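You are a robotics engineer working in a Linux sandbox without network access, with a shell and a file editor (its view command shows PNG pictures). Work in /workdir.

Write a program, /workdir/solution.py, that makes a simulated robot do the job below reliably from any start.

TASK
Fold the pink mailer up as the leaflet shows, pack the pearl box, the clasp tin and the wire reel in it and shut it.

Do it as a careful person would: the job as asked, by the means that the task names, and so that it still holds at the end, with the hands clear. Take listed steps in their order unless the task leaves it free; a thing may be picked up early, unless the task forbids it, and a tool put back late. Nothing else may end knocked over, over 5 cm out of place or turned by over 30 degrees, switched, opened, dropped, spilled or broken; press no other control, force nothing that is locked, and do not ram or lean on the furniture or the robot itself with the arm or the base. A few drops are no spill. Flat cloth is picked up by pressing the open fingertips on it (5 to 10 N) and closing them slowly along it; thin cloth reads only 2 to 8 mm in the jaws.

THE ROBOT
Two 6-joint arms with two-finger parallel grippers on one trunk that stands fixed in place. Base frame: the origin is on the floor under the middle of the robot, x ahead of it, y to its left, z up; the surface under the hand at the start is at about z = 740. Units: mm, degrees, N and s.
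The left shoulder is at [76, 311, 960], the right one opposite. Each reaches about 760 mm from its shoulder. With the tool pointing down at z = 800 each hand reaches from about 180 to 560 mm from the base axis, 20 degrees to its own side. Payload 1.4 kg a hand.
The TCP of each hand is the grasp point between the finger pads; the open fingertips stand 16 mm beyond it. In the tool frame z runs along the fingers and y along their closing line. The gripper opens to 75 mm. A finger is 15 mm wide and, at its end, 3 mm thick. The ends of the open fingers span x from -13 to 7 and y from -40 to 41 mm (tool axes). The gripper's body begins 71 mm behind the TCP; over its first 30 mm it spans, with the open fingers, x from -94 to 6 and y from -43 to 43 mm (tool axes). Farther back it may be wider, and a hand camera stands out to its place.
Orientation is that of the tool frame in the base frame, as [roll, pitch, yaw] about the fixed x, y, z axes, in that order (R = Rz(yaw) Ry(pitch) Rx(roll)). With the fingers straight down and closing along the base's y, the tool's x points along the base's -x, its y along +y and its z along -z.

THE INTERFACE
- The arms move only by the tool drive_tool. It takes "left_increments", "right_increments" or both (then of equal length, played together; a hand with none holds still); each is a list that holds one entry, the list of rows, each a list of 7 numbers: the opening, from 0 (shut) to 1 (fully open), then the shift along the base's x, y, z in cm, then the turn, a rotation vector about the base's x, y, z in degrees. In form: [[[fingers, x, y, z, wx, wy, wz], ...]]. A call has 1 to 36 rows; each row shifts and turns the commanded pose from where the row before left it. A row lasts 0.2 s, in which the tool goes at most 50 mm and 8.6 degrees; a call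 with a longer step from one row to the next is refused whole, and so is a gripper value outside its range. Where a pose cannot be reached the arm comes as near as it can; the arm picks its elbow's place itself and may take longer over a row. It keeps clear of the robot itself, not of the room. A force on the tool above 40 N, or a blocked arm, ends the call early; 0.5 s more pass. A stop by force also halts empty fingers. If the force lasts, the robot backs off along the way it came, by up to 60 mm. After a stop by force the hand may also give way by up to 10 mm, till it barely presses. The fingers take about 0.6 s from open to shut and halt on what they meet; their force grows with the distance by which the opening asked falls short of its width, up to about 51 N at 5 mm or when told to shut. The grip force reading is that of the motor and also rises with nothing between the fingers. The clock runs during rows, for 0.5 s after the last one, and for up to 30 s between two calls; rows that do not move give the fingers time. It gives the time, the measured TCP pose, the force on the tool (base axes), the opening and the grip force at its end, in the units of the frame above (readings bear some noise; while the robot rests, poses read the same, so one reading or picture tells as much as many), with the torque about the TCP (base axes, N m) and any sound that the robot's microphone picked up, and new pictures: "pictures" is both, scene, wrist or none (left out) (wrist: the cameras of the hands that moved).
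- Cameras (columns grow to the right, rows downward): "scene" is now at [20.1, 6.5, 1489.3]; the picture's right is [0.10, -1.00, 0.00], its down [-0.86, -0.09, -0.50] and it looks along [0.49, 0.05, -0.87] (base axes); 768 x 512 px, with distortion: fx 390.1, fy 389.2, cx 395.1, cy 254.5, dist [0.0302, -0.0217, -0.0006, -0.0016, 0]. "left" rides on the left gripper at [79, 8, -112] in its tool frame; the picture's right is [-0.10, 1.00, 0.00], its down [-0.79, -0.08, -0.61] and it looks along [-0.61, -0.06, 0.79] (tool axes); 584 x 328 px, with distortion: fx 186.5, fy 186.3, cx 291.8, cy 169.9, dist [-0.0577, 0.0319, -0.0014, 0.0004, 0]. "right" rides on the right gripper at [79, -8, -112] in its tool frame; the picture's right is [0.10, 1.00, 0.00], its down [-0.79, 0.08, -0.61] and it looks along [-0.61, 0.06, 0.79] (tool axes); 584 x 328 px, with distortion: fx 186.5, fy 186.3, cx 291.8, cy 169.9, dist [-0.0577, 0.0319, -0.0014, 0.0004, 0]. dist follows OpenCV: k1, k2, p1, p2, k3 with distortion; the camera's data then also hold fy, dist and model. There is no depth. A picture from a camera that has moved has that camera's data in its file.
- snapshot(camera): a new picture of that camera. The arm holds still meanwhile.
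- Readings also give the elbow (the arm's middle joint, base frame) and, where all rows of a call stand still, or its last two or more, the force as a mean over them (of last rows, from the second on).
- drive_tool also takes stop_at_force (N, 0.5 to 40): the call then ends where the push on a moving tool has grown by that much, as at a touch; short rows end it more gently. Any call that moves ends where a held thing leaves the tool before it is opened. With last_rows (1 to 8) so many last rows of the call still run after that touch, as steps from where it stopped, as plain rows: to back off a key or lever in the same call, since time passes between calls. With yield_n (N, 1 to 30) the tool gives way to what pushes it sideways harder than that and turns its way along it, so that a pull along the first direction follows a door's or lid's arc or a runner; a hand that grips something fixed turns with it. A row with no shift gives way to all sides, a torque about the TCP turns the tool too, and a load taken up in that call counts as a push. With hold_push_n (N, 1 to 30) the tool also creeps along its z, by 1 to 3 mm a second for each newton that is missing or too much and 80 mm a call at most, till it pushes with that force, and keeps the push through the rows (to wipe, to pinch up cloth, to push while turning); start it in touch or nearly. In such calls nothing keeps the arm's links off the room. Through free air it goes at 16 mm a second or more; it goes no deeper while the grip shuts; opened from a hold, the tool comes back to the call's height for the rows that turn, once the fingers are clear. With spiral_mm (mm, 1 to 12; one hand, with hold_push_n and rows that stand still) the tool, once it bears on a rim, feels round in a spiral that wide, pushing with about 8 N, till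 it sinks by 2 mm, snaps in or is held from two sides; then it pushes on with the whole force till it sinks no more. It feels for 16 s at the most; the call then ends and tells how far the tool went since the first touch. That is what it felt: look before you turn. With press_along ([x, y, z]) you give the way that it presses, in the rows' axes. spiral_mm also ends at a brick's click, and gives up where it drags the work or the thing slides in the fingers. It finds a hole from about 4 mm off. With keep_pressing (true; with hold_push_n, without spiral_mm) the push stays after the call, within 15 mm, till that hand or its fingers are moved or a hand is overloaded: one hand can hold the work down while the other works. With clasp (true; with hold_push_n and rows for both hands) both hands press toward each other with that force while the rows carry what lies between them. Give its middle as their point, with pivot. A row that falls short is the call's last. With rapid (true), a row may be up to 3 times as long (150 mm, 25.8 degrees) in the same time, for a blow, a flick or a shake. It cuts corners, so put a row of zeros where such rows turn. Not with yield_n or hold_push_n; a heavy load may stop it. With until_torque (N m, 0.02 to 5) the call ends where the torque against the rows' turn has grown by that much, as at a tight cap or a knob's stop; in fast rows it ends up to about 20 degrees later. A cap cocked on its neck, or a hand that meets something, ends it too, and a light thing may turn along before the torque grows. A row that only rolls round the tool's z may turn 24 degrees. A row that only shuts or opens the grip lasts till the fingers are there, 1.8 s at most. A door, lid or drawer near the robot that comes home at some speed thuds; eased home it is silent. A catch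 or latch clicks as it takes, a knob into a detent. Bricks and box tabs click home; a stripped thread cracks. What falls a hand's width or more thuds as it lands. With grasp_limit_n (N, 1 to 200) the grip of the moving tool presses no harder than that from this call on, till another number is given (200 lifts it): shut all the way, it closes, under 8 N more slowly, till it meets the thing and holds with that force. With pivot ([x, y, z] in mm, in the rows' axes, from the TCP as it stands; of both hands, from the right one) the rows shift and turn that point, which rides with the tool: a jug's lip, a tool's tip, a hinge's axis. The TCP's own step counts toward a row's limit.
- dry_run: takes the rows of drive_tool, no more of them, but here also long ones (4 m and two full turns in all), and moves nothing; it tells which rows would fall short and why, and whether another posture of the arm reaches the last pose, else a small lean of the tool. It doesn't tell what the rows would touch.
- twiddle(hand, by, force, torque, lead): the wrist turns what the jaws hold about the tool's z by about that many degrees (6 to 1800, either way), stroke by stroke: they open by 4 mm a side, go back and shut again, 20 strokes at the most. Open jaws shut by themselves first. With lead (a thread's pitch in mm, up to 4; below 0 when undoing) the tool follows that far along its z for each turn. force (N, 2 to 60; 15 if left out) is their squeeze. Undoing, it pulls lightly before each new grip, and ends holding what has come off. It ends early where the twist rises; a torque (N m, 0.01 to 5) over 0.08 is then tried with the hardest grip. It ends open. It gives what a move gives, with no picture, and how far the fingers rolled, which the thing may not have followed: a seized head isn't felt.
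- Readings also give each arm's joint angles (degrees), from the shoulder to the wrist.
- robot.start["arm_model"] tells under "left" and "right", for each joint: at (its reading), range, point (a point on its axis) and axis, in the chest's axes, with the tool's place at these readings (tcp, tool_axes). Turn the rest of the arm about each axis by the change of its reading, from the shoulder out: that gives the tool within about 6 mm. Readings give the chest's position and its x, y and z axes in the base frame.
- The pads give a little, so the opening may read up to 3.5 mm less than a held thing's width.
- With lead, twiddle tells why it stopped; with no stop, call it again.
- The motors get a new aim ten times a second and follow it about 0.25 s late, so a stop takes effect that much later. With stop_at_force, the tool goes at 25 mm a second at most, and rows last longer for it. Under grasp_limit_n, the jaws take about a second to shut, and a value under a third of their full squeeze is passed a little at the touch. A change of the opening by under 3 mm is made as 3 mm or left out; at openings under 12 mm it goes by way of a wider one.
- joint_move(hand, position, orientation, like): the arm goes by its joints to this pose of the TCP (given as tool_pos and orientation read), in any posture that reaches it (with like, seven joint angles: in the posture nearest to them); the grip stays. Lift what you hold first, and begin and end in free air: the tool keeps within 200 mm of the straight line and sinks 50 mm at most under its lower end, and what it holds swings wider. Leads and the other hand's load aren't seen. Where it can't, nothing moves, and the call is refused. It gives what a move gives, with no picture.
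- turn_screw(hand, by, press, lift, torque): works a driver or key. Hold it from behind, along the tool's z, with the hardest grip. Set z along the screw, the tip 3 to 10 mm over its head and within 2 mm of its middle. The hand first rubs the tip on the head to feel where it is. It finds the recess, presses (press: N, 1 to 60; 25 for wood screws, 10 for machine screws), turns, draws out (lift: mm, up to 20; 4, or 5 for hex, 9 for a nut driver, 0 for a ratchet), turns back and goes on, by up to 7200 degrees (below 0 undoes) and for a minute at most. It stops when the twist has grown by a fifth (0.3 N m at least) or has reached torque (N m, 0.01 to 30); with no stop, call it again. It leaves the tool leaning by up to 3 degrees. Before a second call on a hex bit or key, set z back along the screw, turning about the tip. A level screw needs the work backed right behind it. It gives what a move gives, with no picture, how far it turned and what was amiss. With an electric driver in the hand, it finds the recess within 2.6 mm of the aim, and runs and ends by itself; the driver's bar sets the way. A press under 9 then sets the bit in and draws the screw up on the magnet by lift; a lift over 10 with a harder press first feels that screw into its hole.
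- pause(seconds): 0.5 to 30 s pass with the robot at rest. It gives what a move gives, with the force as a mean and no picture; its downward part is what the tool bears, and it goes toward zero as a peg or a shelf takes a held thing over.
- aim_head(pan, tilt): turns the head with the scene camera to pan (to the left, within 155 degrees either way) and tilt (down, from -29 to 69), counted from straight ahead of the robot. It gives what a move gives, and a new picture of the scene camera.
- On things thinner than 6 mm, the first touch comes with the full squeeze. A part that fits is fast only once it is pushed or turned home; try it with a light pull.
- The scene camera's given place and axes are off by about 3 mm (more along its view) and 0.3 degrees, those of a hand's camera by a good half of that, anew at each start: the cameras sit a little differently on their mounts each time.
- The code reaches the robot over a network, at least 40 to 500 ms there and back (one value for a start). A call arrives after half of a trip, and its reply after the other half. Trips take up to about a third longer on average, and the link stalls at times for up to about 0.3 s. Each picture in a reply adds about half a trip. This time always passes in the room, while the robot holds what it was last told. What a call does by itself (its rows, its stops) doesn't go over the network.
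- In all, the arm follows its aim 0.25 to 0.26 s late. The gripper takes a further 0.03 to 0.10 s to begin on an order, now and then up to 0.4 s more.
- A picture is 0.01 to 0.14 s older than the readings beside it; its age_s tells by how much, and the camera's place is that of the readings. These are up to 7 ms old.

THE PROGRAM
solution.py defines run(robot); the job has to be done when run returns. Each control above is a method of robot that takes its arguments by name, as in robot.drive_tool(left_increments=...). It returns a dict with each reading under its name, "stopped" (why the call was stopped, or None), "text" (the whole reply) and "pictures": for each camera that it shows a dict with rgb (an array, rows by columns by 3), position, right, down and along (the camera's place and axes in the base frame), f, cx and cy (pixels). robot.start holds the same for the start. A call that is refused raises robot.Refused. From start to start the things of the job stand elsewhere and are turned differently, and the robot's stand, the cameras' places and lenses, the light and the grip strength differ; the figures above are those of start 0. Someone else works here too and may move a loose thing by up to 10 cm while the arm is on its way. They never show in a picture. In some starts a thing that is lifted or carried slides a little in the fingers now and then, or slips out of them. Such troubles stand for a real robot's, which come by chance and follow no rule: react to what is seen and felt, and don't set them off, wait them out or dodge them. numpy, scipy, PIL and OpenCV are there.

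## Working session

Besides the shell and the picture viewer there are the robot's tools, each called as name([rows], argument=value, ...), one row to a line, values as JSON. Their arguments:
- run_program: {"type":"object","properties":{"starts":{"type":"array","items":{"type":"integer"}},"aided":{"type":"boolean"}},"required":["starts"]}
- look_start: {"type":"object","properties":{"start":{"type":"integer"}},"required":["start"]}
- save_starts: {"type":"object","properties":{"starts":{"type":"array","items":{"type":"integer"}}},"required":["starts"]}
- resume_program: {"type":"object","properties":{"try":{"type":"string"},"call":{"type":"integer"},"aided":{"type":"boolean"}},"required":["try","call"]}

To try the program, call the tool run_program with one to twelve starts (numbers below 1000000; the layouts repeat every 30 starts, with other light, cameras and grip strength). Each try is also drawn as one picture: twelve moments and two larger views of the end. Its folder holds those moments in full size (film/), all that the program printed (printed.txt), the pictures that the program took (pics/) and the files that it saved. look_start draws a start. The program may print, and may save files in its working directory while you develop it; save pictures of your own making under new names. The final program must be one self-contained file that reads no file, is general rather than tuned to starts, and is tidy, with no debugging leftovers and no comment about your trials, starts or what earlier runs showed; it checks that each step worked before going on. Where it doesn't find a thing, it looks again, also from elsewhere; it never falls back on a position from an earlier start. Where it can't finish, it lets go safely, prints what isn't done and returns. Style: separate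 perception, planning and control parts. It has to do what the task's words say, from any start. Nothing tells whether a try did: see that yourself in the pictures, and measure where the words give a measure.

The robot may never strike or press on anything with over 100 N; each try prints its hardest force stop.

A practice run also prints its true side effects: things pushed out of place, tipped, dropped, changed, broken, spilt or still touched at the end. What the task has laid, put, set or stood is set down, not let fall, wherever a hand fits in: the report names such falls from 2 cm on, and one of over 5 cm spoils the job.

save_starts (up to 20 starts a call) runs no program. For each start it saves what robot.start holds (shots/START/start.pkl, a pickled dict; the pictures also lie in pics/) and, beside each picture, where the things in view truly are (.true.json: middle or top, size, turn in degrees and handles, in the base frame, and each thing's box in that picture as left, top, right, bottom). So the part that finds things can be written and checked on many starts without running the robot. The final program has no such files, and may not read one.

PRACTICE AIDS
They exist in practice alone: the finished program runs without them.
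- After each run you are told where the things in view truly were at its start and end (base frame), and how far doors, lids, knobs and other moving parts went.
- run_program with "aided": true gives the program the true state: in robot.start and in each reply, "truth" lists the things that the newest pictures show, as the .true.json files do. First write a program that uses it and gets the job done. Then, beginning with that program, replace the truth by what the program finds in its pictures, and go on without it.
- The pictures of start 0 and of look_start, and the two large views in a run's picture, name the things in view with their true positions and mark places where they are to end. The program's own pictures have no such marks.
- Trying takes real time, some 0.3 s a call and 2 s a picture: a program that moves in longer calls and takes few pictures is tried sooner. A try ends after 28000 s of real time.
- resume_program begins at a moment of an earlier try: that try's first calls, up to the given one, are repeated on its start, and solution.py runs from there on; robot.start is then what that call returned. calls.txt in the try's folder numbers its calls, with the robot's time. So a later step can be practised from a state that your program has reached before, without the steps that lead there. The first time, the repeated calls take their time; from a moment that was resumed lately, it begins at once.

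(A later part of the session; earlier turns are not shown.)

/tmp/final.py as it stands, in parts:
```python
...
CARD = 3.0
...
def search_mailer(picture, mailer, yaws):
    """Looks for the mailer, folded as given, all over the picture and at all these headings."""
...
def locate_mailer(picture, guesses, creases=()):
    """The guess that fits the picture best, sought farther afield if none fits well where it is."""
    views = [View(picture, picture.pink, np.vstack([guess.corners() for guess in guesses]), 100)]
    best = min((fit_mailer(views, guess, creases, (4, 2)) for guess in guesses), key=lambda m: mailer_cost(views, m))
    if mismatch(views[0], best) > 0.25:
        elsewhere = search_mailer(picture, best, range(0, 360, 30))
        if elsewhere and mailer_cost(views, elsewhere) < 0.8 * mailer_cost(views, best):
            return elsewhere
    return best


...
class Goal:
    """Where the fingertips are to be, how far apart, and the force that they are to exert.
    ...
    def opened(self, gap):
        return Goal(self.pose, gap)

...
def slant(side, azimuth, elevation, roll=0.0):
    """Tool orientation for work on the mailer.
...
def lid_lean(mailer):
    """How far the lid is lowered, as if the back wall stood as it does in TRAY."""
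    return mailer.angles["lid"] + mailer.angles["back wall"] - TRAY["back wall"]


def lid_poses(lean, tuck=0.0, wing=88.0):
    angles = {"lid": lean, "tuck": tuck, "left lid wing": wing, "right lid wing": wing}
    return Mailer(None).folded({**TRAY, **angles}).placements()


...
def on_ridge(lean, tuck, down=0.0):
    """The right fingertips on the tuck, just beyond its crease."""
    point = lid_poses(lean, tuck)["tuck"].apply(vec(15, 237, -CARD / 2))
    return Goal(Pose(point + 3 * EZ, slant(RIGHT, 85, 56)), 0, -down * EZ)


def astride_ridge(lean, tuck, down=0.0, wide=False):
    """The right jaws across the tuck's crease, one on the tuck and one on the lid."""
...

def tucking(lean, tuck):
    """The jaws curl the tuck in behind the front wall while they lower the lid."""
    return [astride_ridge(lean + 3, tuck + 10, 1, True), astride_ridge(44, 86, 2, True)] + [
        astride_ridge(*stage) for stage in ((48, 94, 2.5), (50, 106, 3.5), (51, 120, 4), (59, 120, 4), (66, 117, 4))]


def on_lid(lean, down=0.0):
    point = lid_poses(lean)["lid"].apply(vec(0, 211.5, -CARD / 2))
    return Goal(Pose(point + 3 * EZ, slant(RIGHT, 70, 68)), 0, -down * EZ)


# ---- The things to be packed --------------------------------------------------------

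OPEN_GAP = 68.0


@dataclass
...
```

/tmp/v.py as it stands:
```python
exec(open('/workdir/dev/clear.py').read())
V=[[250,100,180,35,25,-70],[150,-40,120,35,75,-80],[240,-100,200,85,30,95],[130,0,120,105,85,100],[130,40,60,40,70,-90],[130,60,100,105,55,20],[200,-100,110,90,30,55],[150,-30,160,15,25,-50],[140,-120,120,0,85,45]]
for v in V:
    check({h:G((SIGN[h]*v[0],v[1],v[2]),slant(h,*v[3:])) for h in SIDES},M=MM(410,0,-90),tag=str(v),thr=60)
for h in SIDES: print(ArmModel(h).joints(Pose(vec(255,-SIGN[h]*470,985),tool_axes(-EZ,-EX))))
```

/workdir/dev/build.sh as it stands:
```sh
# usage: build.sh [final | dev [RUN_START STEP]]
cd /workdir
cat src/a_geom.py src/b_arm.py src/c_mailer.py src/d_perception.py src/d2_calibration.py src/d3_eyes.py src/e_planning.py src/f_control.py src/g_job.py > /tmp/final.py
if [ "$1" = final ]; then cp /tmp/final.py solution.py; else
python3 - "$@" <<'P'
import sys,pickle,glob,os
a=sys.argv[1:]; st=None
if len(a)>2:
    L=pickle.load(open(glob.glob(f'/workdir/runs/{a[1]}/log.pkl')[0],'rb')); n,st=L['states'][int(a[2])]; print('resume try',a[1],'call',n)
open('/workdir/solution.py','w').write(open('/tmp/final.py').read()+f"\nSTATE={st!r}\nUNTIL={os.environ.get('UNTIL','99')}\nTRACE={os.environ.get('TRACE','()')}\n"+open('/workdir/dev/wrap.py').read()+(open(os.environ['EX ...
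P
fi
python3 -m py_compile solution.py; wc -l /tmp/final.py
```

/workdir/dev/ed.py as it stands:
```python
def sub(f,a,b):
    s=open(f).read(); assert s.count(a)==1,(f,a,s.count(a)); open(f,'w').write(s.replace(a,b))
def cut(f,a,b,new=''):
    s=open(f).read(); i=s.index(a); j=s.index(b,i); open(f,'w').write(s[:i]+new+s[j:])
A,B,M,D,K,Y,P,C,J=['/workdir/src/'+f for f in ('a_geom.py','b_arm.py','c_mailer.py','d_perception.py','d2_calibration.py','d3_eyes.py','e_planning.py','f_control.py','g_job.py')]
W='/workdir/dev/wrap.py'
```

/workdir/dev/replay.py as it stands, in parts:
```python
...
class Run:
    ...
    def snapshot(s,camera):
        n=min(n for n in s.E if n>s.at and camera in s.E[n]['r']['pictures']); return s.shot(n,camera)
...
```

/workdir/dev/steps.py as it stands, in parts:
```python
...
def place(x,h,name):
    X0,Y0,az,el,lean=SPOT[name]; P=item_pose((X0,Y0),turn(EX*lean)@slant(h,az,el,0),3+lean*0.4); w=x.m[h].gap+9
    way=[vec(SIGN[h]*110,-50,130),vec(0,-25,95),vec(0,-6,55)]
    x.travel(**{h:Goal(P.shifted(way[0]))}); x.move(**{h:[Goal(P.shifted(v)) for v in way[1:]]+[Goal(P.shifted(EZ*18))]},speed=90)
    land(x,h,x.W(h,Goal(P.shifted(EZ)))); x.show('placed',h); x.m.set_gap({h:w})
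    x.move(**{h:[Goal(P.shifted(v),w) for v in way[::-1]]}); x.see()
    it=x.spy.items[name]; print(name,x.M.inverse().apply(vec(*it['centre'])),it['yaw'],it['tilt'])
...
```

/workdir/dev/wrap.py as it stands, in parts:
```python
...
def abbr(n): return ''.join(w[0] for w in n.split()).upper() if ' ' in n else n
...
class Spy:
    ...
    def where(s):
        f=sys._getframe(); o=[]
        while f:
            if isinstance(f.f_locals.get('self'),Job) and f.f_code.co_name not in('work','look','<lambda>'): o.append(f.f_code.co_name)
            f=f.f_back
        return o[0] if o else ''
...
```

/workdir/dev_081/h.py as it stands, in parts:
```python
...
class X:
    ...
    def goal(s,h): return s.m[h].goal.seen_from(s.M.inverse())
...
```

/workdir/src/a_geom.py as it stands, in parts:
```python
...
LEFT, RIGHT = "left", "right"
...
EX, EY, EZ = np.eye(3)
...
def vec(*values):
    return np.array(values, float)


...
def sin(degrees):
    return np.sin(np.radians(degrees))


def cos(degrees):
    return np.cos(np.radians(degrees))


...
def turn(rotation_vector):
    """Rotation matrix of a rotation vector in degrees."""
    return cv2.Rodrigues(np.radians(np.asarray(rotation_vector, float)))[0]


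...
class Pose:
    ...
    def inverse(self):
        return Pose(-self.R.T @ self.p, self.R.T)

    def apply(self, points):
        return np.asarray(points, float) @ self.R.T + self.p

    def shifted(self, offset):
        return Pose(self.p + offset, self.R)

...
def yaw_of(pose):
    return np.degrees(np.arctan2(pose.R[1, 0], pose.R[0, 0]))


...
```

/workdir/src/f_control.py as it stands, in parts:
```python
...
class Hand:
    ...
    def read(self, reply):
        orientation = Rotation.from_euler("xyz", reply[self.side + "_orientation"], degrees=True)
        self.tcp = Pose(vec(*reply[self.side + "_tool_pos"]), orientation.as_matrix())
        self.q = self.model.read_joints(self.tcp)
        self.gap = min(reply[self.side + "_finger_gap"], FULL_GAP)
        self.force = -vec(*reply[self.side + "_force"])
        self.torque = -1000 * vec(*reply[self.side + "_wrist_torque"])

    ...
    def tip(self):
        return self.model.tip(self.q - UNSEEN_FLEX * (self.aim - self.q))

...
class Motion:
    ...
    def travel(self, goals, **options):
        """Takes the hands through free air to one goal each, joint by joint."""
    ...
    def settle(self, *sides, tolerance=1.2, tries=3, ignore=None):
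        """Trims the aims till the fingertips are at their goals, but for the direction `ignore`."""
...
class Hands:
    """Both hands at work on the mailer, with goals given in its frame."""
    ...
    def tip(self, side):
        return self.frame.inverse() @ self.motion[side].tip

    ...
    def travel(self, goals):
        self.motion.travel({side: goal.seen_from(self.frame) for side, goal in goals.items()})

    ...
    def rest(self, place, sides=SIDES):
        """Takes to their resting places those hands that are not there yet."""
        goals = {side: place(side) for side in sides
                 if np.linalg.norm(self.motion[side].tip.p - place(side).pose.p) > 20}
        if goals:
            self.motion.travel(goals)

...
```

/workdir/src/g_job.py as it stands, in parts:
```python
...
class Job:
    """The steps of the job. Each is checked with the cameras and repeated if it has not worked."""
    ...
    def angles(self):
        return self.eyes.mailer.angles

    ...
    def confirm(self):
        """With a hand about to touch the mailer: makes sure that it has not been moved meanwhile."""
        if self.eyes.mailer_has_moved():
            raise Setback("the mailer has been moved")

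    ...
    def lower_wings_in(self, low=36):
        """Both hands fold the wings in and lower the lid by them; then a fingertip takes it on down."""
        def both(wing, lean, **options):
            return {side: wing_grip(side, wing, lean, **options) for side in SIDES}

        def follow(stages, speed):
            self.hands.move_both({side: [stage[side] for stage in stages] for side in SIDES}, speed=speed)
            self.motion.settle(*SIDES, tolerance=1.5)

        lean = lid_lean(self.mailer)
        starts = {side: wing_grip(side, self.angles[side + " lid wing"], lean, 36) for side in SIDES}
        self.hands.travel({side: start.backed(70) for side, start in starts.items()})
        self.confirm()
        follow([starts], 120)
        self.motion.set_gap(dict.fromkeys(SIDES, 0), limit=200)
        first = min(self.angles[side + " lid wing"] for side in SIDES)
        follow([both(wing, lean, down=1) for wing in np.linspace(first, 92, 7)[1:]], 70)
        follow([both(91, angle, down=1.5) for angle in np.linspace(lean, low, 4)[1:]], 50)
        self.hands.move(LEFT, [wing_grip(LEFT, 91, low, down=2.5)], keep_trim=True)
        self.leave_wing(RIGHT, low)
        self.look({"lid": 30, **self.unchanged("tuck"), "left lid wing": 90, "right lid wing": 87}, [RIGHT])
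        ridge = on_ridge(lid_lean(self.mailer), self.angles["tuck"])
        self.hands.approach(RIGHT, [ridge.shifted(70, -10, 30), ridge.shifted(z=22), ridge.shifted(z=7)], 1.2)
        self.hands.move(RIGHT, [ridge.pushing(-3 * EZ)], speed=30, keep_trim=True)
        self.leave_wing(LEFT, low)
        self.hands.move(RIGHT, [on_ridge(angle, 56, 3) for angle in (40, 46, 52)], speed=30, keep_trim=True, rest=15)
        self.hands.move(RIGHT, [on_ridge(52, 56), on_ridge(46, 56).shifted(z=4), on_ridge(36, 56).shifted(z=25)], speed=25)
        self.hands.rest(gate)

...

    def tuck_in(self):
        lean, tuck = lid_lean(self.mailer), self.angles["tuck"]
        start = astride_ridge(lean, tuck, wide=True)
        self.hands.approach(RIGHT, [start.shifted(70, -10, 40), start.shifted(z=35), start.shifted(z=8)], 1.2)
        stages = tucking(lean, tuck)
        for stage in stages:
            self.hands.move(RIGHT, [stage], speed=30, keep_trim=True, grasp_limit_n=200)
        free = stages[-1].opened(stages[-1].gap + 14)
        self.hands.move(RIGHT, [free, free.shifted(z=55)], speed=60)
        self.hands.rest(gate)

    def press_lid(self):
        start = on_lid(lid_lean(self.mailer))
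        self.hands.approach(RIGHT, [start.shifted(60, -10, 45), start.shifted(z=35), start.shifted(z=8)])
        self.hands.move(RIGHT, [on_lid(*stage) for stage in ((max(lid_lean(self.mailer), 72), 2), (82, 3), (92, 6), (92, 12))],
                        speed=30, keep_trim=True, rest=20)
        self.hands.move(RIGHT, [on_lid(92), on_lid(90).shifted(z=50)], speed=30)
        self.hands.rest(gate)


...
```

```bash
cd /workdir && python3 dev/v.py 105_start3 540 632 lr FW,BW,lid,tuck,LLW,RLW | cut -c1-200; grep -A12 "^-- 10" runs/105_start3/verbose.txt | cut -c1-200
```

```text
540 shut => [438, -6] -93 t0 BW89? FW90 LLW1 lid-9 RLW-6 tuck-1
543 take_fron l[-80 -59 96] e[-2 -2 -1] F[0 -1 0] g36 r[197 -41 188] e[1 -1 -2] F[0 0 0] g0 => [438, -6] -93 t0 BW89 FW90 LLW1 lid-9 RLW-6 tuck-1
545 take_fron l[-39 -60 39] e[-1 -3 -1] F[0 0 -1] g36 r[197 -41 188] e[1 -1 -2] F[0 -1 1] g0
546 take_fron l[-38 -56 40] e[0 1 0] F[-1 0 0] g36 r[197 -41 188] e[1 -1 -2] F[1 0 -1] g0
547 take_fron l[-38 -56 40] e[0 1 0] F[0 1 0] g2 r[197 -40 189] e[1 -1 -1] F[0 0 1] g0
548 take_fron l[-38 -55 40] e[0 2 0] F[0 -1 1] g2 r[201 -39 189] e[1 -1 -1] F[0 -1 0] g0
549 take_fron l[-39 -57 40] e[-1 0 0] F[0 -1 1] g2 r[201 -39 189] e[1 -1 -1] F[0 0 0] g0
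550 take_fron l[-39 -56 40] e[-1 1 0] F[0 0 -8] g2 r[201 -39 189] e[1 -1 -1] F[0 -1 0] g0 => [426, 1] -90 t0 BW90 FW90 LLW1 lid-8 RLW-6 tuck-1?
552 curl_tuck l[-38 -56 40] e[-1 1 0] F[-1 -2 -8] g2 r[136 90 238] e[0 -1 -1] F[0 2 0] g36
553 curl_tuck l[-39 -56 40] e[-1 1 0] F[-2 0 -8] g2 r[62 86 208] e[0 0 -1] F[-1 -5 0] g36
554 curl_tuck l[-38 -56 40] e[-1 1 0] F[-1 -2 -7] g2 r[62 85 211] e[0 -1 2] F[-1 -4 0] g36
555 curl_tuck l[-39 -56 40] e[-1 1 0] F[-1 -1 -8] g2 r[61 85 211] e[-1 0 1] F[-1 1 1] g36
556 curl_tuck l[-39 -56 40] e[-1 1 0] F[0 -2 -8] g2 r[61 87 212] e[-1 1 2] F[-1 -4 0] g36
557 curl_tuck l[-39 -56 40] e[-1 1 0] F[-1 0 -8] g2 r[61 87 211] e[-1 1 2] F[0 0 -1] g2
558 curl_tuck l[-38 -56 40] e[0 1 0] F[0 -2 -10] g2 r[63 59 204] e[1 -1 2] F[-1 0 -1] g2
559 curl_tuck l[-38 -57 40] e[0 0 0] F[-1 -1 -8] g2 r[63 61 187] e[1 -1 2] F[0 0 0] g2
560 curl_tuck l[-38 -57 40] e[0 0 0] F[-1 0 -8] g2 r[64 68 165] e[2 -2 2] F[-1 3 -2] g2
561 curl_tuck l[-38 -57 40] e[0 0 0] F[-1 0 -8] g2 r[64 71 162] e[2 0 0] F[-2 3 -2] g2
562 curl_tuck l[-38 -57 40] e[0 0 0] F[0 -2 -9] g2 r[64 71 162] e[2 0 0] F[-2 3 -2] g2
563 curl_tuck l[-39 -56 40] e[-1 1 0] F[0 -1 -8] g2 r[62 19 191] e[0 0 1] F[0 -2 1] g2
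564 curl_tuck l[-39 -56 40] e[-1 1 0] F[0 -1 -8] g2 r[62 25 199] e[0 -2 1] F[-2 1 0] g2
565 curl_tuck l[-39 -56 40] e[-1 1 0] F[0 0 -8] g2 r[140 2 217] e[-1 -1 -1] F[2 1 1] g30
566 finish l[-39 -56 40] e[-1 1 0] F[0 -1 -8] g2 r[200 -38 191] e[0 -1 1] F[1 3 2] g0
567 finish l[-38 -54 42] e[1 2 2] F[0 0 0] g36 r[199 -39 191] e[-1 -1 1] F[0 0 0] g0
568 finish l[-81 -58 99] e[-3 -1 1] F[1 2 0] g36 r[199 -38 191] e[-1 -1 1] F[0 0 1] g0
569 finish l[-203 -39 191] e[-3 -1 1] F[-2 4 2] g0 r[199 -38 191] e[-1 -1 1] F[1 0 1] g0 => [425, 1] -90 t0 BW91? FW90 LLW1 lid-2 RLW-6 tuck53
573 lower_win l[-177 64 188] e[-1 -1 0] F[0 0 0] g36 r[174 80 187] e[-1 5 -1] F[1 7 2] g36 => [425, 1] -90 t0 BW91 FW90? LLW1 lid-2 RLW-6 tuck53
575 follow l[-127 61 137] e[0 -1 -1] F[1 -4 -1] g36 r[126 65 136] e[0 -1 -2] F[0 -5 0] g36
576 follow l[-127 60 136] e[0 -2 -3] F[0 5 1] g36 r[126 64 137] e[-1 -2 -1] F[0 2 2] g36
577 follow l[-127 64 140] e[0 2 1] F[1 1 0] g36 r[126 66 139] e[-1 0 1] F[0 -1 0] g36
578 follow l[-127 63 140] e[0 2 1] F[0 0 -1] g36 r[126 66 139] e[-1 0 1] F[1 -1 0] g36
579 lower_win l[-127 62 138] e[0 0 0] F[0 0 -1] g2 r[127 65 139] e[0 -1 0] F[0 0 0] g2
580 follow l[-85 20 141] e[1 -1 2] F[5 2 1] g2 r[84 22 141] e[-1 1 2] F[-5 -1 -2] g2
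581 follow l[-84 20 141] e[2 -1 2] F[4 -2 -1] g2 r[83 22 141] e[-3 1 2] F[-5 1 -2] g2
582 follow l[-83 21 141] e[2 0 1] F[9 5 -2] g2 r[82 22 141] e[-3 2 2] F[-5 -1 -3] g2
583 follow l[-83 21 141] e[2 1 2] F[6 3 -3] g2 r[83 23 142] e[-3 2 2] F[-3 0 -2] g2
584 follow l[-85 -16 104] e[2 0 1] F[-1 -1 -4] g2 r[84 -16 104] e[-2 0 1] F[-1 0 -4] g2
585 follow l[-84 -16 105] e[3 -1 1] F[0 -2 -1] g2 r[85 -16 104] e[-2 0 1] F[0 0 -1] g2
586 follow l[-85 -16 104] e[2 0 1] F[0 0 -2] g2 r[85 -16 104] e[-1 0 1] F[0 -2 -3] g2
587 follow l[-85 -15 104] e[1 0 1] F[0 0 -3] g2 r[85 -16 104] e[-1 0 1] F[0 0 -2] g2
588 lower_win l[-85 -15 104] e[1 0 1] F[0 -1 -5] g2 r[85 -16 104] e[-1 0 1] F[1 -1 -1] g2
589 leave_win l[-87 -16 104] e[0 0 1] F[-1 -1 -3] g2 r[88 -17 102] e[1 -1 -2] F[0 -1 0] g12
590 leave_win l[-87 -16 104] e[-1 0 1] F[0 0 -6] g2 r[131 -45 134] e[-1 -2 0] F[0 0 1] g12
591 leave_win l[-88 -15 104] e[-2 0 1] F[0 0 -4] g2 r[198 -39 189] e[-3 -2 -1] F[-1 -2 0] g0 => [434, 1] -88 t1 BW91 FW90 LLW90 lid31 RLW86 tuck51
594 lower_win l[-88 -21 104] e[-2 0 1] F[-1 -1 -4] g2 r[84 -20 190] e[-1 -2 -2] F[-1 1 -1] g0
595 lower_win l[-88 -21 104] e[-2 0 1] F[0 0 -3] g2 r[11 -5 169] e[-4 3 -1] F[1 -1 -2] g0
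596 lower_win l[-88 -21 104] e[-2 0 1] F[0 0 -3] g2 r[17 -9 163] e[2 -2 -7] F[-2 2 1] g0
597 lower_win l[-88 -21 104] e[-2 0 1] F[-1 -1 -3] g2 r[15 -9 169] e[0 -1 -1] F[0 0 1] g0
598 lower_win l[-88 -21 104] e[-2 0 1] F[0 0 -3] g2 r[15 -9 171] e[0 -1 1] F[-1 1 1] g0
599 lower_win l[-88 -21 104] e[-2 0 1] F[-1 -1 -4] g2 r[20 -13 163] e[5 -5 0] F[0 0 -2] g0
600 leave_win l[-95 -20 100] e[-8 -4 -3] F[0 0 0] g12 r[20 -11 163] e[5 -3 0] F[1 -1 -2] g0
601 leave_win l[-134 -43 134] e[-2 0 0] F[-1 0 2] g12 r[20 -11 163] e[5 -3 0] F[1 0 -2] g0
602 leave_win l[-200 -39 190] e[0 1 0] F[0 -3 -1] g0 r[19 -11 163] e[4 -3 0] F[0 -1 -2] g0
603 lower_win l[-200 -38 190] e[0 1 0] F[-1 -1 0] g0 r[18 -33 140] e[3 0 3] F[0 -1 -1] g0
604 lower_win l[-200 -38 190] e[0 1 0] F[0 0 1] g0 r[15 -12 183] e[0 -2 -2] F[-2 5 2] g0
605 lower_win l[-200 -38 190] e[0 1 0] F[0 0 -1] g0 r[200 -55 188] e[0 0 -2] F[1 0 1] g0 => [434, 3] -88 t0 BW91? FW90 LLW83 lid23 RLW83 tuck66
609 tuck_in l[-199 -39 190] e[0 1 0] F[0 -1 -1] g0 r[80 -1 200] e[-1 0 -2] F[-1 3 2] g74
610 tuck_in l[-199 -39 190] e[0 1 0] F[0 1 0] g0 r[11 8 167] e[0 -1 -3] F[1 -4 0] g74
611 tuck_in l[-199 -39 190] e[0 1 0] F[0 0 0] g0 r[10 9 171] e[-1 0 1] F[-1 0 1] g74
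612 tuck_in l[-199 -39 190] e[0 1 0] F[0 0 0] g0 r[10 8 153] e[-1 3 2] F[1 -4 -2] g74
613 tuck_in l[-199 -39 190] e[0 1 0] F[-1 0 0] g0 r[11 -10 121] e[0 1 4] F[-1 2 -2] g74
614 tuck_in l[-199 -39 190] e[0 1 0] F[0 0 1] g0 r[11 -12 113] e[0 1 5] F[0 -1 -2] g69
615 tuck_in l[-199 -39 190] e[0 1 0] F[-1 0 0] g0 r[11 -13 106] e[0 -2 3] F[-1 -1 -4] g62
616 tuck_in l[-199 -38 190] e[-1 1 0] F[0 0 1] g0 r[11 -12 102] e[0 -5 2] F[-1 1 -5] g52
617 tuck_in l[-199 -38 190] e[-1 1 0] F[-1 0 0] g0 r[11 -16 94] e[0 -4 3] F[-1 0 -6] g52
618 tuck_in l[-199 -38 190] e[-1 1 0] F[0 0 0] g0 r[10 -18 85] e[-1 -2 3] F[-1 1 -5] g53
619 tuck_in l[-199 -38 190] e[-1 1 0] F[1 0 0] g0 r[12 -18 132] e[1 -3 -5] F[-1 0 1] g68
620 tuck_in l[-199 -38 190] e[0 1 0] F[-1 0 0] g0 r[204 -55 184] e[2 0 -6] F[0 -1 2] g56
621 tuck_in l[-199 -38 190] e[-1 1 0] F[0 0 0] g0 r[202 -59 191] e[1 -3 1] F[-2 -3 0] g56 => [353, -128] -103 t18 BW90 FW90 LLW52 lid10 RLW52 tuck79
625 tuck_in l[330 110 190] e[1 -1 0] F[0 1 0] g0 r[195 -14 222] e[114 -34 -4] F[0 0 0] g74
626 shut l[330 111 189] e[0 1 -1] F[0 -1 0] g0 r[195 -14 222] e[0 0 0] F[0 0 0] g74
627 shut l[376 142 271] e[2 2 -2] F[3 -1 1] g0 r[195 -14 222] e[0 0 0] F[0 0 0] g74
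628 shut l[331 113 191] e[2 2 1] F[0 0 -1] g0 r[195 -14 222] e[0 0 0] F[0 0 -1] g74
629 shut l[331 113 191] e[2 2 1] F[-1 0 0] g0 r[197 -14 218] e[2 1 -4] F[1 0 1] g74
630 shut l[331 113 191] e[2 2 1] F[1 -1 0] g0 r[239 1 280] e[40 -16 -40] F[4 -1 2] g74
631 shut l[331 113 190] e[2 2 0] F[0 0 0] g0 r[-46 -18 190] e[2 4 0] F[-1 2 -1] g0
632 shut l[331 113 190] e[2 2 0] F[0 0 0] g0 r[-48 -17 190] e[0 5 0] F[0 3 0] g0
-- 10 shutting the lid 539 1123.4
542 shut [440.  -6.] -93 d[ 2. -0.] -0 t0 lid -14/-9 tuck -0/-1 LLW -2/1 RLW -8/-6
551 take_front_wall [428.   0.] -90 d[ 2. -1.] 0 t0
572 shut [428.   1.] -90 d[ 3. -0.] -0 t0 lid -5/-2 tuck 51/53
593 lower_wings_in [437.   2.] -88 d[3. 1.] 0 t1 lid 29/31 tuck 49/51 LLW 85/90 RLW 88/86
608 shut [438.   3.] -88 d[4. 0.] 0 t0 lid 21/23 tuck 64/66 LLW 82/83 RLW 85/83
624 shut [ 386. -147.] 71 d[ 33. -19.] 174 t18 lid 13/10 tuck 44/79
 setback 625 tuck_in ('a pose is out of reach',)
636 shut [ 360. -133.] 82 d[4. 0.] -179 t0 lid 23/14 tuck 88/74
654 shut [ 359. -246.] 58 d[ 3. -0.] -180 t0 lid 7/16 tuck 80/71
```

```bash
cd /workdir && grep -A12 "^-- 10" runs/105_start8/verbose.txt | cut -c1-200; ls runs/105_start3/pics | grep png | tail -24 | tr '\n' ' '; cat dev/mont.py
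```

```text
-- 10 shutting the lid 683 1419.8
686 shut [440.   4.] -91 d[-2.  2.] 0 t0 lid -8/-9 tuck -2/-0 LLW 1/2 RLW -3/-2
697 take_front_wall [426.   0.] -90 d[-2.  1.] -0 t0
720 shut [426.   2.] -90 d[-3.  2.] 0 t0 lid -2/-4 tuck 49/52
742 lower_wings_in [430.   5.] -89 d[-2.  2.] -0 t0 lid 31/29 tuck 48/52 LLW 92/90 RLW 85/85
757 shut [432.   4.] -90 d[-3.  2.] 0 t0 lid 36/35 tuck 66/65 LLW 88/87 RLW 85/87
774 shut [435.   5.] -89 d[-2.  2.] 1 t0 lid 65/62 tuck 105/105
784 shut [435.   4.] -90 d[-2.  2.] 0 t0 lid 89/91 tuck 88/88?
576_scene.png 577_scene.png 578_left.png 579_right.png 581_scene.png 588_scene.png 607_scene.png 608_left.png 609_right.png 611_scene.png 629_scene.png 630_right.png 643_scene.png 644_left.png 645_right.png 659_scene.png 660_left.png 661_right.png 671_scene.png 672_left.png 673_right.png 689_scene.png 690_left.png 691_right.png import sys,glob,cv2,numpy as np
# usage: mont.py run pattern-list cols scale [gamma]
run=glob.glob(f'/workdir/runs/{sys.argv[1]}_*')[0]
fs=[]
for pat in sys.argv[2].split(','): fs+=sorted(glob.glob(f'{run}/pics/{pat}.png'))
cols=int(sys.argv[3]); sc=float(sys.argv[4]); ims=[]
for f in fs:
    im=cv2.imread(f)
    if 'scene' in f: im=cv2.resize(im[150:355,210:575],(584,328),interpolation=cv2.INTER_CUBIC)
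    im=cv2.resize(im,None,fx=sc,fy=sc,interpolation=cv2.INTER_CUBIC if sc>1 else cv2.INTER_AREA)
    im=(255*(im/255.)**0.75).astype(np.uint8)
    cv2.putText(im,f.split('/')[-1][:-4],(3,14),0,0.5,(0,255,0),1); ims.append(im)
while len(ims)%cols: ims.append(ims[0]*0)
cv2.imwrite('/workdir/pics/t.png',np.vstack([np.hstack(ims[i:i+cols]) for i in range(0,len(ims),cols)]))
```

```bash
cd /workdir && TRACE='(10,)' sh dev/build.sh dev 105_start3 10
```

```text
resume try 105_start3 call 539
2238 /tmp/final.py
```

resume_program(try="105_start3", call=539, aided=true)

```text
start 3: the program ran to its end; ended at 1330 s after 222 calls; force stops 0; side effects: order clasps was dropped, not set down; clasp tin was let fall 17 cm into its place; picture: runs/115_start3/film.png
truly, at the start (base frame, mm): pink mailer middle [360.0, 81.0, 741.0], turned -101.0 degrees; pearl box middle [483.0, 364.0, 748.0], turned 34.0 degrees; pink mailer inside top [364.0, 81.0, 743.0], turned -101.0 degrees; clasp tin middle [375.0, 389.0, 748.0], turned -152.0 degrees; wire reel middle [511.0, -336.0, 748.0], turned -61.0 degrees; pink mailer right front ear middle [253.0, -21.0, 741.0], turned to -0.0 degrees (shut 90.0, open 0.0); pink mailer right outer wall middle [336.0, -46.0, 741.0], turned to -0.0 degrees (shut 90.0, open 0.0); pink mailer right wall top middle [330.0, -81.0, 741.0], turned to 0.0 degrees (shut 90.0, open 0.0); pink mailer right inner wall middle [323.0, -114.0, 741.0], turned to 0.0 degrees (shut 90.0, open 0.0); pink mailer front wall middle [274.0, 97.0, 741.0], turned to 0.0 degrees (shut 90.0, open 0.0); pink mailer left front ear middle [297.0, 215.0, 741.0], turned to -0.0 degrees (shut 90.0, open 0.0); pink mailer right back ear middle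 [423.0, -52.0, 741.0], turned to 0.0 degrees (shut 90.0, open 0.0); pink mailer left wall top middle [390.0, 243.0, 741.0], turned to 0.0 degrees (shut 90.0, open 0.0); pink mailer left outer wall middle [384.0, 209.0, 741.0], turned to -0.0 degrees (shut 90.0, open 0.0); pink mailer left inner wall middle [396.0, 277.0, 741.0], turned to 0.0 degrees (shut 90.0, open 0.0); pink mailer back wall middle [446.0, 65.0, 741.0], turned to -0.0 degrees (shut 90.0, open 0.0)
truly, at the end (base frame, mm): pink mailer middle [449.0, 11.0, 741.0], turned -89.0 degrees; pearl box middle [451.0, 13.0, 751.0], turned 1.0 degrees; clasp tin middle [389.0, 203.0, 748.0], turned 118.0 degrees; pink mailer left lid wing middle [447.0, 99.0, 826.0], turned to 88.0 degrees (shut 90.0, open 0.0); pink mailer left wall top middle [448.0, 106.0, 805.0], turned to 79.8 degrees (shut 90.0, open 0.0); pink mailer right lid wing middle [450.0, -77.0, 826.0], turned to 88.0 degrees (shut 90.0, open 0.0); pink mailer right wall top middle [451.0, -84.0, 805.0], turned to 80.4 degrees (shut 90.0, open 0.0); pink mailer left outer wall middle [448.0, 109.0, 773.0], turned to 89.6 degrees (shut 90.0, open 0.0); pink mailer left inner wall middle [448.0, 102.0, 775.0], turned to 99.4 degrees (shut 90.0, open 0.0); pink mailer tuck flap middle [400.0, 10.0, 869.0], turned to 69.4 degrees (shut 90.0, open 0.0); pink mailer right outer wall middle [451.0, -88.0, 773.0], turned to 89.6 degrees (shut 90.0, open 0.0); pink mailer right inner wall middle [451.0, -81.0, 775.0], turned to 98.9 degrees (shut 90.0, open 0.0); pink mailer lid middle [465.0, 11.0, 843.0], turned to 44.8 degrees (shut 90.0, open 0.0); pink mailer front wall middle [393.0, 10.0, 773.0], turned to 90.0 degrees (shut 90.0, open 0.0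); leaflet middle [780.0, 28.0, 873.0], turned -91.0 degrees
truly, parts that move: pink mailer right front ear turns from 90 (shut) to 0 (open) degrees: -0 at the start, -0 to 119.6 on the way, 89.5 at the end; pink mailer right outer wall turns from 90 (shut) to 0 (open) degrees: -0 at the start, -0 to 90.4 on the way, 89.6 at the end; pink mailer right wall top turns from 90 (shut) to 0 (open) degrees: 0 at the start, 0 to 97.6 on the way, 80.4 at the end; pink mailer right inner wall turns from 90 (shut) to 0 (open) degrees: 0 at the start, 0 to 109.7 on the way, 98.9 at the end; pink mailer front wall turns from 90 (shut) to 0 (open) degrees: 0 at the start, 0 to 92.4 on the way, 90 at the end; pink mailer left front ear turns from 90 (shut) to 0 (open) degrees: -0 at the start, -0 to 90 on the way, 89.5 at the end; pink mailer right back ear turns from 90 (shut) to 0 (open) degrees: 0 at the start, 0 to 90 on the way, 89.5 at the end; pink mailer left wall top turns from 90 (shut) to 0 (open) degrees: 0 at the start, 0 to 93.7 on the way, 79.8 at the end
 redo 761 tuck does not go in lid 41/45 tuck 75/69
 redo 761 tuck does not go in lid 41/45 tuck 75/69
FAILED step 10 761 Failure('the tuck does not go in')
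calls 761 t 1329 cpu 11
```

```bash
cd /workdir && python3 dev/v.py 115 660 761 r lid,tuck,LLW,RLW | cut -c1-160; grep -A12 "^-- 10" runs/115_start3/verbose.txt | cut -c1-200
```

```text
660 follow r[84 7 135] e[-3 2 5] F[1 -1 -4] g2 => [424, 2] -89 t0 LLW89 lid9 RLW91 tuck48
662 follow r[83 -3 122] e[-3 3 4] F[0 0 -4] g2 => [428, 2] -89 t0 LLW89 lid19 RLW92 tuck49
664 follow r[84 -13 107] e[-2 3 4] F[1 -3 1] g2 => [430, 2] -89 t0 LLW89 lid31 RLW92 tuck49
666 follow r[84 -16 107] e[-2 0 4] F[0 -3 1] g2 => [428, 2] -89 t0 LLW89 lid31 RLW91 tuck49
668 follow r[85 -16 106] e[-1 0 3] F[0 -1 -3] g2 => [428, 2] -89 t0 LLW90 lid31 RLW91 tuck49
670 follow r[85 -16 106] e[-1 0 3] F[-1 1 -4] g2 => [428, 2] -89 t0 LLW90 lid31 RLW91 tuck48
672 lower_win r[85 -16 106] e[-1 0 3] F[-2 1 -3] g2 => [428, 2] -89 t0 LLW90 lid31 RLW91 tuck48
674 leave_win r[85 -16 107] e[-2 0 3] F[-1 2 -1] g2 => [428, 2] -89 t0 LLW90 lid31 RLW91 tuck48
676 leave_win r[90 -18 97] e[3 -2 -6] F[2 0 -1] g12 => [428, 3] -89 t0 LLW90 lid31 RLW86 tuck48
678 leave_win r[84 -45 108] e[-3 -1 0] F[-1 -1 3] g12 => [428, 3] -89 t0 LLW89 lid31 RLW86 tuck48
680 leave_win r[131 -44 131] e[-1 -1 -3] F[0 1 4] g12 => [429, 3] -88 t1 LLW89 lid31 RLW86 tuck48
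682 leave_win r[201 -36 189] e[-2 -1 -1] F[2 3 1] g0 => [429, 3] -88 t1 LLW89 lid31 RLW86 tuck48 => [429, 3] -88 t1 LLW89 lid31 RLW86 tuck48
686 lower_win r[84 -19 191] e[-1 -1 -2] F[-1 2 0] g0 => [429, 3] -88 t1 LLW89 lid31 RLW86 tuck48
688 lower_win r[12 -10 183] e[-3 -2 -2] F[-2 3 1] g0 => [429, 3] -88 t1 LLW89 lid31 RLW86 tuck48
690 lower_win r[12 -7 169] e[-3 0 -1] F[2 -4 -1] g0 => [429, 3] -88 t1 LLW89 lid31 RLW86 tuck48
692 lower_win r[15 -9 165] e[0 -1 -5] F[0 0 -1] g0 => [429, 3] -88 t1 LLW89 lid31 RLW86 tuck48
694 lower_win r[14 -9 168] e[-1 -1 -2] F[2 -4 -1] g0 => [429, 3] -88 t1 LLW89 lid31 RLW86 tuck48
696 lower_win r[17 -7 169] e[2 0 -1] F[0 -1 0] g0 => [429, 3] -88 t1 LLW89 lid31 RLW86 tuck48
698 lower_win r[20 -12 162] e[5 -4 -1] F[-1 2 -3] g0 => [428, 4] -88 t0 LLW89 lid31 RLW86 tuck48
700 leave_win r[20 -10 162] e[5 -2 -1] F[1 -2 -1] g0 => [431, 5] -87 t0 LLW89 lid31 RLW86 tuck48
702 leave_win r[20 -9 162] e[5 -2 -1] F[1 -2 -2] g0 => [432, 5] -87 t0 LLW86 lid30 RLW86 tuck57
704 leave_win r[20 -9 162] e[5 -2 -1] F[1 -2 -1] g0 => [432, 5] -87 t0 LLW86 lid30 RLW86 tuck58
706 leave_win r[20 -9 162] e[5 -1 -1] F[0 -2 -2] g0 => [432, 5] -87 t0 LLW86 lid29 RLW85 tuck59
708 leave_win r[20 -9 162] e[5 -1 -1] F[1 -1 -2] g0 => [432, 5] -87 t0 LLW86 lid29 RLW85 tuck61
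710 lower_win r[19 -11 160] e[4 6 5] F[1 -2 -3] g0 => [432, 5] -87 t0 LLW86 lid30 RLW86 tuck71
712 lower_win r[19 -23 149] e[4 3 3] F[0 -1 -3] g0 => [432, 5] -87 t0 LLW88 lid38 RLW88 tuck72
714 lower_win r[19 -33 138] e[4 1 1] F[0 -1 -2] g0 => [432, 5] -87 t0 LLW88 lid45 RLW88 tuck72
716 lower_win r[15 -33 140] e[0 1 3] F[-1 1 -1] g0 => [433, 7] -88 t0 LLW88 lid43 RLW88 tuck71
718 lower_win r[14 -26 150] e[-1 0 0] F[-2 2 0] g0 => [433, 7] -88 t0 LLW87 lid36 RLW87 tuck68
720 lower_win r[14 -11 183] e[-1 0 -2] F[0 2 0] g0 => [433, 7] -88 t0 LLW86 lid31 RLW86 tuck65
722 lower_win r[200 -52 190] e[-2 -2 0] F[0 -1 0] g0 => [433, 7] -88 t0 LLW86 lid31 RLW86 tuck65 => [433, 7] -88 t0 LLW86 lid31 RLW86 tuck65
727 tuck_in r[79 -15 187] e[-2 -1 -2] F[-1 3 0] g74 => [433, 7] -88 t0 LLW86 lid31 RLW86 tuck65
729 tuck_in r[11 -5 182] e[0 -2 -2] F[-2 5 2] g74 => [433, 7] -88 t0 LLW86 lid31 RLW86 tuck65
731 tuck_in r[10 -4 156] e[-1 0 -1] F[4 -7 -1] g74 => [433, 7] -88 t0 LLW86 lid31 RLW86 tuck65
733 tuck_in r[10 -3 155] e[-1 0 -2] F[1 -1 0] g74 => [433, 7] -88 t0 LLW86 lid31 RLW86 tuck65
735 tuck_in r[11 -3 156] e[0 0 -1] F[1 -2 0] g74 => [433, 7] -88 t0 LLW86 lid31 RLW86 tuck65
737 tuck_in r[12 -3 156] e[1 0 0] F[1 -1 0] g74 => [433, 7] -88 t0 LLW86 lid31 RLW86 tuck65
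739 tuck_in r[11 -4 141] e[0 2 5] F[0 -1 0] g74 => [433, 7] -88 t0 LLW86 lid32 RLW86 tuck75
741 tuck_in r[14 -13 118] e[3 -2 1] F[3 -5 -2] g74 => [433, 7] -88 t0 LLW87 lid36 RLW87 tuck90
743 tuck_in r[13 -15 114] e[2 -2 6] F[0 -2 -3] g68 => [432, 7] -88 t0 LLW88 lid39 RLW88 tuck96
745 tuck_in r[13 -15 107] e[2 -4 4] F[1 -4 -6] g62 => [431, 7] -88 t0 LLW88 lid44 RLW88 tuck105
747 tuck_in r[12 -15 102] e[1 -8 2] F[0 0 -5] g52 => [429, 8] -88 t0 LLW88 lid47 RLW88 tuck118
749 tuck_in r[13 -19 93] e[2 -8 2] F[0 0 -5] g52 => [429, 8] -88 t0 LLW88 lid54 RLW88 tuck118
751 tuck_in r[13 -21 84] e[2 -6 2] F[-1 1 -4] g54 => [429, 8] -88 t0 LLW88 lid61 RLW88 tuck118
753 tuck_in r[8 -15 89] e[-3 1 7] F[-2 3 -1] g69 => [450, 13] -88 t0 LLW88 lid58 RLW88 tuck93
755 tuck_in r[11 -16 135] e[0 -1 -2] F[2 -2 1] g68 => [453, 13] -88 t0 LLW88 lid45 RLW88 tuck69
757 tuck_in r[202 -53 189] e[-3 0 -1] F[-1 -2 0] g0 => [449, 11] -89 t0 LLW88 lid45 RLW88 tuck69 => [449, 11] -89 t0 LLW88 lid45 RLW88 tuck69
-- 10 shutting the lid 539 1124.6
542 shut [440.  -7.] -94 d[ 3. -1.] -0 t0 lid -13/-8 tuck -0/-1 LLW -2/1 RLW -7/-6
568 take_front_wall [424.   3.] -90 d[ 2. -0.] 0 t0
626 attempt [424.   3.] -90 d[ 2. -1.] 0 t0 lid -4/-1 tuck 51/52
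685 lower_wings_in [432.   4.] -88 d[3. 1.] 0 t1 lid 29/31 tuck 47/48 LLW 86/89 RLW 89/86
726 attempt [435.   7.] -88 d[ 2. -0.] 0 t0 lid 28/31 tuck 66/65 LLW 84/86 RLW 86/86
761 attempt [452.  11.] -89 d[ 3. -0.] 0 t0 lid 41/45 tuck 75/69
```

```bash
cd /workdir && cat > /tmp/e.py <<'E'
exec(open('/workdir/dev/ed.py').read())
cut(P,'def tucking(','def on_lid','''def tucking(lean, tuck):
    """The jaws curl the tuck in behind the front wall while they lower the lid."""
    high = min(lean + 3, 56)
    return [astride_ridge(lean + 3, tuck + 10, 1, True), astride_ridge(max(high, 44), 86, 2, True)] + [
        astride_ridge(max(high, angle), *stage) for angle, *stage in
        ((48, 94, 2.5), (50, 106, 3.5), (51, 120, 4), (59, 120, 4), (68, 117, 4.5))]


def off_tuck(lean, down=0.0):
    """One of the open jaws keeps the lid down, and the other has let the tuck spring to the front wall."""
    axes, gap = turn(EX * 7) @ slant(RIGHT, 90, 60), 72
    spot = lid_poses(lean)["lid"].apply(vec(10, 173, -CARD / 2))
    return Goal(Pose(spot - vec(0, cos(7), sin(7)) * gap / 2 - 2 * axes[:, 2], axes), gap, -down * EZ)


''')
cut(J,'    def tuck_in(','    def press_lid','''    def tuck_in(self):
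        lean, tuck = lid_lean(self.mailer), self.angles["tuck"]
        start = astride_ridge(lean, tuck, wide=True)
        self.hands.travel({RIGHT: start.shifted(70, -10, 40)})
        self.confirm()
        self.hands.move(RIGHT, [start.shifted(z=35), start.shifted(z=8)])
        self.motion.settle(RIGHT)
        for stage in tucking(lean, tuck):
            self.hands.move(RIGHT, [stage], speed=30, keep_trim=True, grasp_limit_n=200)
        self.motion.settle(RIGHT, tolerance=2, tries=2, ignore=self.hands.frame.R[:, 1])
        self.hands.move(RIGHT, [off_tuck(70, 4.5)], speed=40, keep_trim=True, rest=12)
        self.hands.move(RIGHT, [off_tuck(62), off_tuck(62).shifted(z=70)], speed=50)
        self.hands.rest(gate)

''')
sub(J,'''[on_ridge(angle, 56, 3) for angle in (40, 46, 52)]''','''[on_ridge(angle, 60, 3) for angle in (40, 50, 59)]''')
sub(J,'''[on_ridge(52, 56), on_ridge(46, 56).shifted(z=4), on_ridge(36, 56).shifted(z=25)]''','''[on_ridge(57, 60), on_ridge(50, 56).shifted(z=4), on_ridge(38, 56).shifted(z=25)]''')
sub(C,'''        goals = {side: place(side) for side in sides
''','''        goals = {side: place(side).opened(self.motion[side].goal.gap) for side in sides
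''')
sub(D,'search_mailer(picture, best, range(0, 360, 30))','search_mailer(picture, best, yaw_of(guesses[0].frame) + np.arange(-60, 61, 30))')
E
python3 /tmp/e.py; cat > dev/x2.py <<'E'
def peek(job,label,side,keys):
    r=job.motion.reply; spy=job.robot; spy.snapshot(camera='scene'); job.motion.reply=r
    H=job.motion[side]; t=job.hands.tip(side).p
    print(spy.n,label,t,'e',t-(job.hands.frame.inverse()@H.goal.pose).p,'F',job.hands.frame.R.T@H.force,f"g{H.gap:.1f}",[int(v) for v in spy.raw['centre'][:2]],*[f"{abbr(k)}{v:.0f}"+'?'*(k not in spy.fresh) for k,v in spy.ang.items() if abbr(k) in keys])
JOB=[]
_init=Job.__init__
def init(self,r): _init(self,r); JOB.append(self)
Job.__init__=init
_move=Hands.move
def move(self,side,goals,**o):
    _move(self,side,goals,**o)
    if JOB[0].robot.where() in WATCH and side==RIGHT: peek(JOB[0],JOB[0].robot.where()[:6],side,['lid','tuck','LLW','RLW'])
Hands.move=move
WATCH=('tuck_in','lower_wings_in','press_lid')
E
EXP=dev/x2.py sh dev/build.sh dev 105_start3 10
```

```text
resume try 105_start3 call 539
2250 /tmp/final.py
```

resume_program(try="105_start3", call=539, aided=true)

```text
start 3: the program ran to its end; ended at 1330 s after 125 calls; force stops 0; side effects: order clasps was dropped, not set down; clasp tin was let fall 17 cm into its place; picture: runs/116_start3/film.png
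truly, at the start (base frame, mm): pink mailer middle [360.0, 81.0, 741.0], turned -101.0 degrees; pearl box middle [483.0, 364.0, 748.0], turned 34.0 degrees; pink mailer inside top [364.0, 81.0, 743.0], turned -101.0 degrees; clasp tin middle [375.0, 389.0, 748.0], turned -152.0 degrees; wire reel middle [511.0, -336.0, 748.0], turned -61.0 degrees; pink mailer right front ear middle [253.0, -21.0, 741.0], turned to -0.0 degrees (shut 90.0, open 0.0); pink mailer right outer wall middle [336.0, -46.0, 741.0], turned to -0.0 degrees (shut 90.0, open 0.0); pink mailer right wall top middle [330.0, -81.0, 741.0], turned to 0.0 degrees (shut 90.0, open 0.0); pink mailer right inner wall middle [323.0, -114.0, 741.0], turned to 0.0 degrees (shut 90.0, open 0.0); pink mailer front wall middle [274.0, 97.0, 741.0], turned to 0.0 degrees (shut 90.0, open 0.0); pink mailer left front ear middle [297.0, 215.0, 741.0], turned to -0.0 degrees (shut 90.0, open 0.0); pink mailer right back ear middle [423.0, -52.0, 741.0], turned to 0.0 degrees (shut 90.0, open 0.0); pink mailer left wall top middle [390.0, 243.0, 741.0], turned to 0.0 degrees (shut 90.0, open 0.0); pink mailer left outer wall middle [384.0, 209.0, 741.0], turned to -0.0 degrees (shut 90.0, open 0.0); pink mailer left inner wall middle [396.0, 277.0, 741.0], turned to 0.0 degrees (shut 90.0, open 0.0); pink mailer back wall middle [446.0, 65.0, 741.0], turned to -0.0 degrees (shut 90.0, open 0.0)
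truly, at the end (base frame, mm): clasp tin middle [389.0, 203.0, 748.0], turned 118.0 degrees
truly, parts that move: pink mailer right front ear turns from 90 (shut) to 0 (open) degrees: -0 at the start, -0 to -0 on the way, -0 at the end; pink mailer right outer wall turns from 90 (shut) to 0 (open) degrees: -0 at the start, -0 to 89.6 on the way, 89.6 at the end; pink mailer right wall top turns from 90 (shut) to 0 (open) degrees: 0 at the start, 0 to 80.4 on the way, 80.4 at the end; pink mailer right inner wall turns from 90 (shut) to 0 (open) degrees: 0 at the start, 0 to 98.9 on the way, 98.9 at the end; pink mailer front wall turns from 90 (shut) to 0 (open) degrees: 0 at the start, 0 to 90.5 on the way, 89.2 at the end; pink mailer left front ear turns from 90 (shut) to 0 (open) degrees: -0 at the start, -0 to -0 on the way, -0 at the end; pink mailer right back ear turns from 90 (shut) to 0 (open) degrees: 0 at the start, 0 to 0 on the way, 0 at the end; pink mailer left wall top turns from 90 (shut) to 0 (open) degrees: 0 at the start, 0 to 79.9 on the way, 79.9 at the end
601 lower_ [ 16.  -5. 172.] e [1. 3. 2.] F [ 2. -4. -1.] g0.0 [430, 0] LLW90 RLW86 lid31 tuck52
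606 lower_ [ 17. -11. 161.] e [ 2. -4. -1.] F [-1.  1. -3.] g0.0 [430, 1] LLW91 RLW86 lid31 tuck52
611 lower_ [ 20. -51. 118.] e [  5. -10.  -7.] F [ 0.  0. -2.] g0.0 [435, 0] LLW88 RLW88 lid52 tuck72
613 lower_ [ 19. -14. 183.] e [ 4. -1.  0.] F [-3.  5.  2.] g0.0 [438, 3] LLW88 RLW88 lid38 tuck67
621 tuck_i [ 13.  -9. 144.] e [2. 2. 1.] F [ 1. -2. -1.] g74.1 [438, 3] LLW88 RLW88 lid38 tuck67
626 tuck_i [ 11. -12. 127.] e [0. 0. 5.] F [-0.  0. -1.] g74.1 [438, 3] LLW88 RLW88 lid39 tuck78
628 tuck_i [ 13. -14. 119.] e [ 2. -3.  2.] F [ 1. -0. -2.] g74.1 [438, 3] LLW88 RLW88 lid40 tuck83
630 tuck_i [ 13. -14. 109.] e [ 2. -1.  0.] F [ 3. -5. -2.] g69.3 [439, 3] LLW88 RLW88 lid45 tuck94
632 tuck_i [ 13. -15. 102.] e [ 2. -4. -1.] F [-0.  1. -1.] g60.4 [437, 3] LLW88 RLW88 lid49 tuck106
634 tuck_i [ 13. -12.  98.] e [ 2. -5. -2.] F [ 0. -1. -2.] g51.8 [437, 3] LLW88 RLW88 lid51 tuck119
636 tuck_i [ 12. -16.  89.] e [ 1. -5. -2.] F [-1.  1. -3.] g51.8 [437, 3] LLW88 RLW88 lid59 tuck119
638 tuck_i [ 12. -21.  77.] e [ 1. -5. -2.] F [ 1.  0. -4.] g55.2 [437, 3] LLW88 RLW88 lid68 tuck114
 ! 639 tuck_in stopped in row 2 (right hand): the held thing left the tool; the commanded pose is now the measured one
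643 tuck_i [ 17. -32.  79.] e [ 6. -6. -4.] F [-0.  1. -2.] g71.8 [424, 0] LLW88 RLW88 lid66 tuck104
645 tuck_i [ 14. -26. 155.] e [ 3. -3. -5.] F [-1.  1.  1.] g71.8 [424, 0] LLW88 RLW88 lid66 tuck104
652 press_ [  2. -29. 108.] e [ 2. -2. -2.] F [-0.  0. -0.] g0.0 [424, 0] LLW88 RLW88 lid66 tuck104
657 press_ [  3. -36.  63.] e [ 3. -3. -6.] F [ 1. -1. -9.] g0.0 [424, 0] LLW89 RLW89 lid91 tuck88
659 press_ [  2. -37. 119.] e [ 2. -4. -3.] F [ 1. -3.  1.] g0.0 [424, 0] LLW89 RLW89 lid91 tuck88
DONE calls 664 t 1330 cpu 12
```

View /workdir/runs/116_start3/film.png

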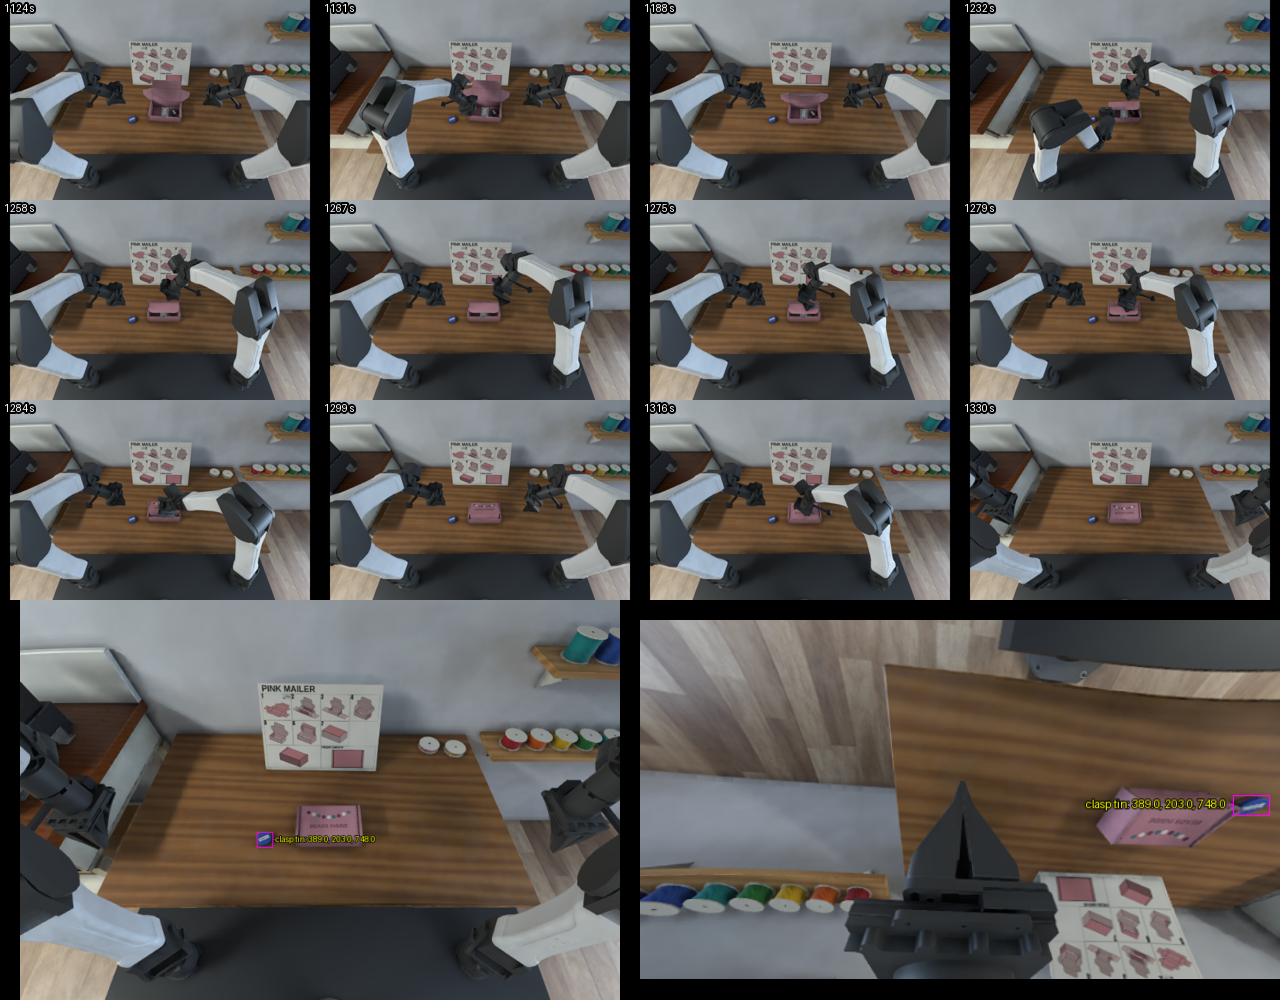

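```bash
cd /workdir && sh dev/build.sh dev
```

```text
2250 /tmp/final.py
```

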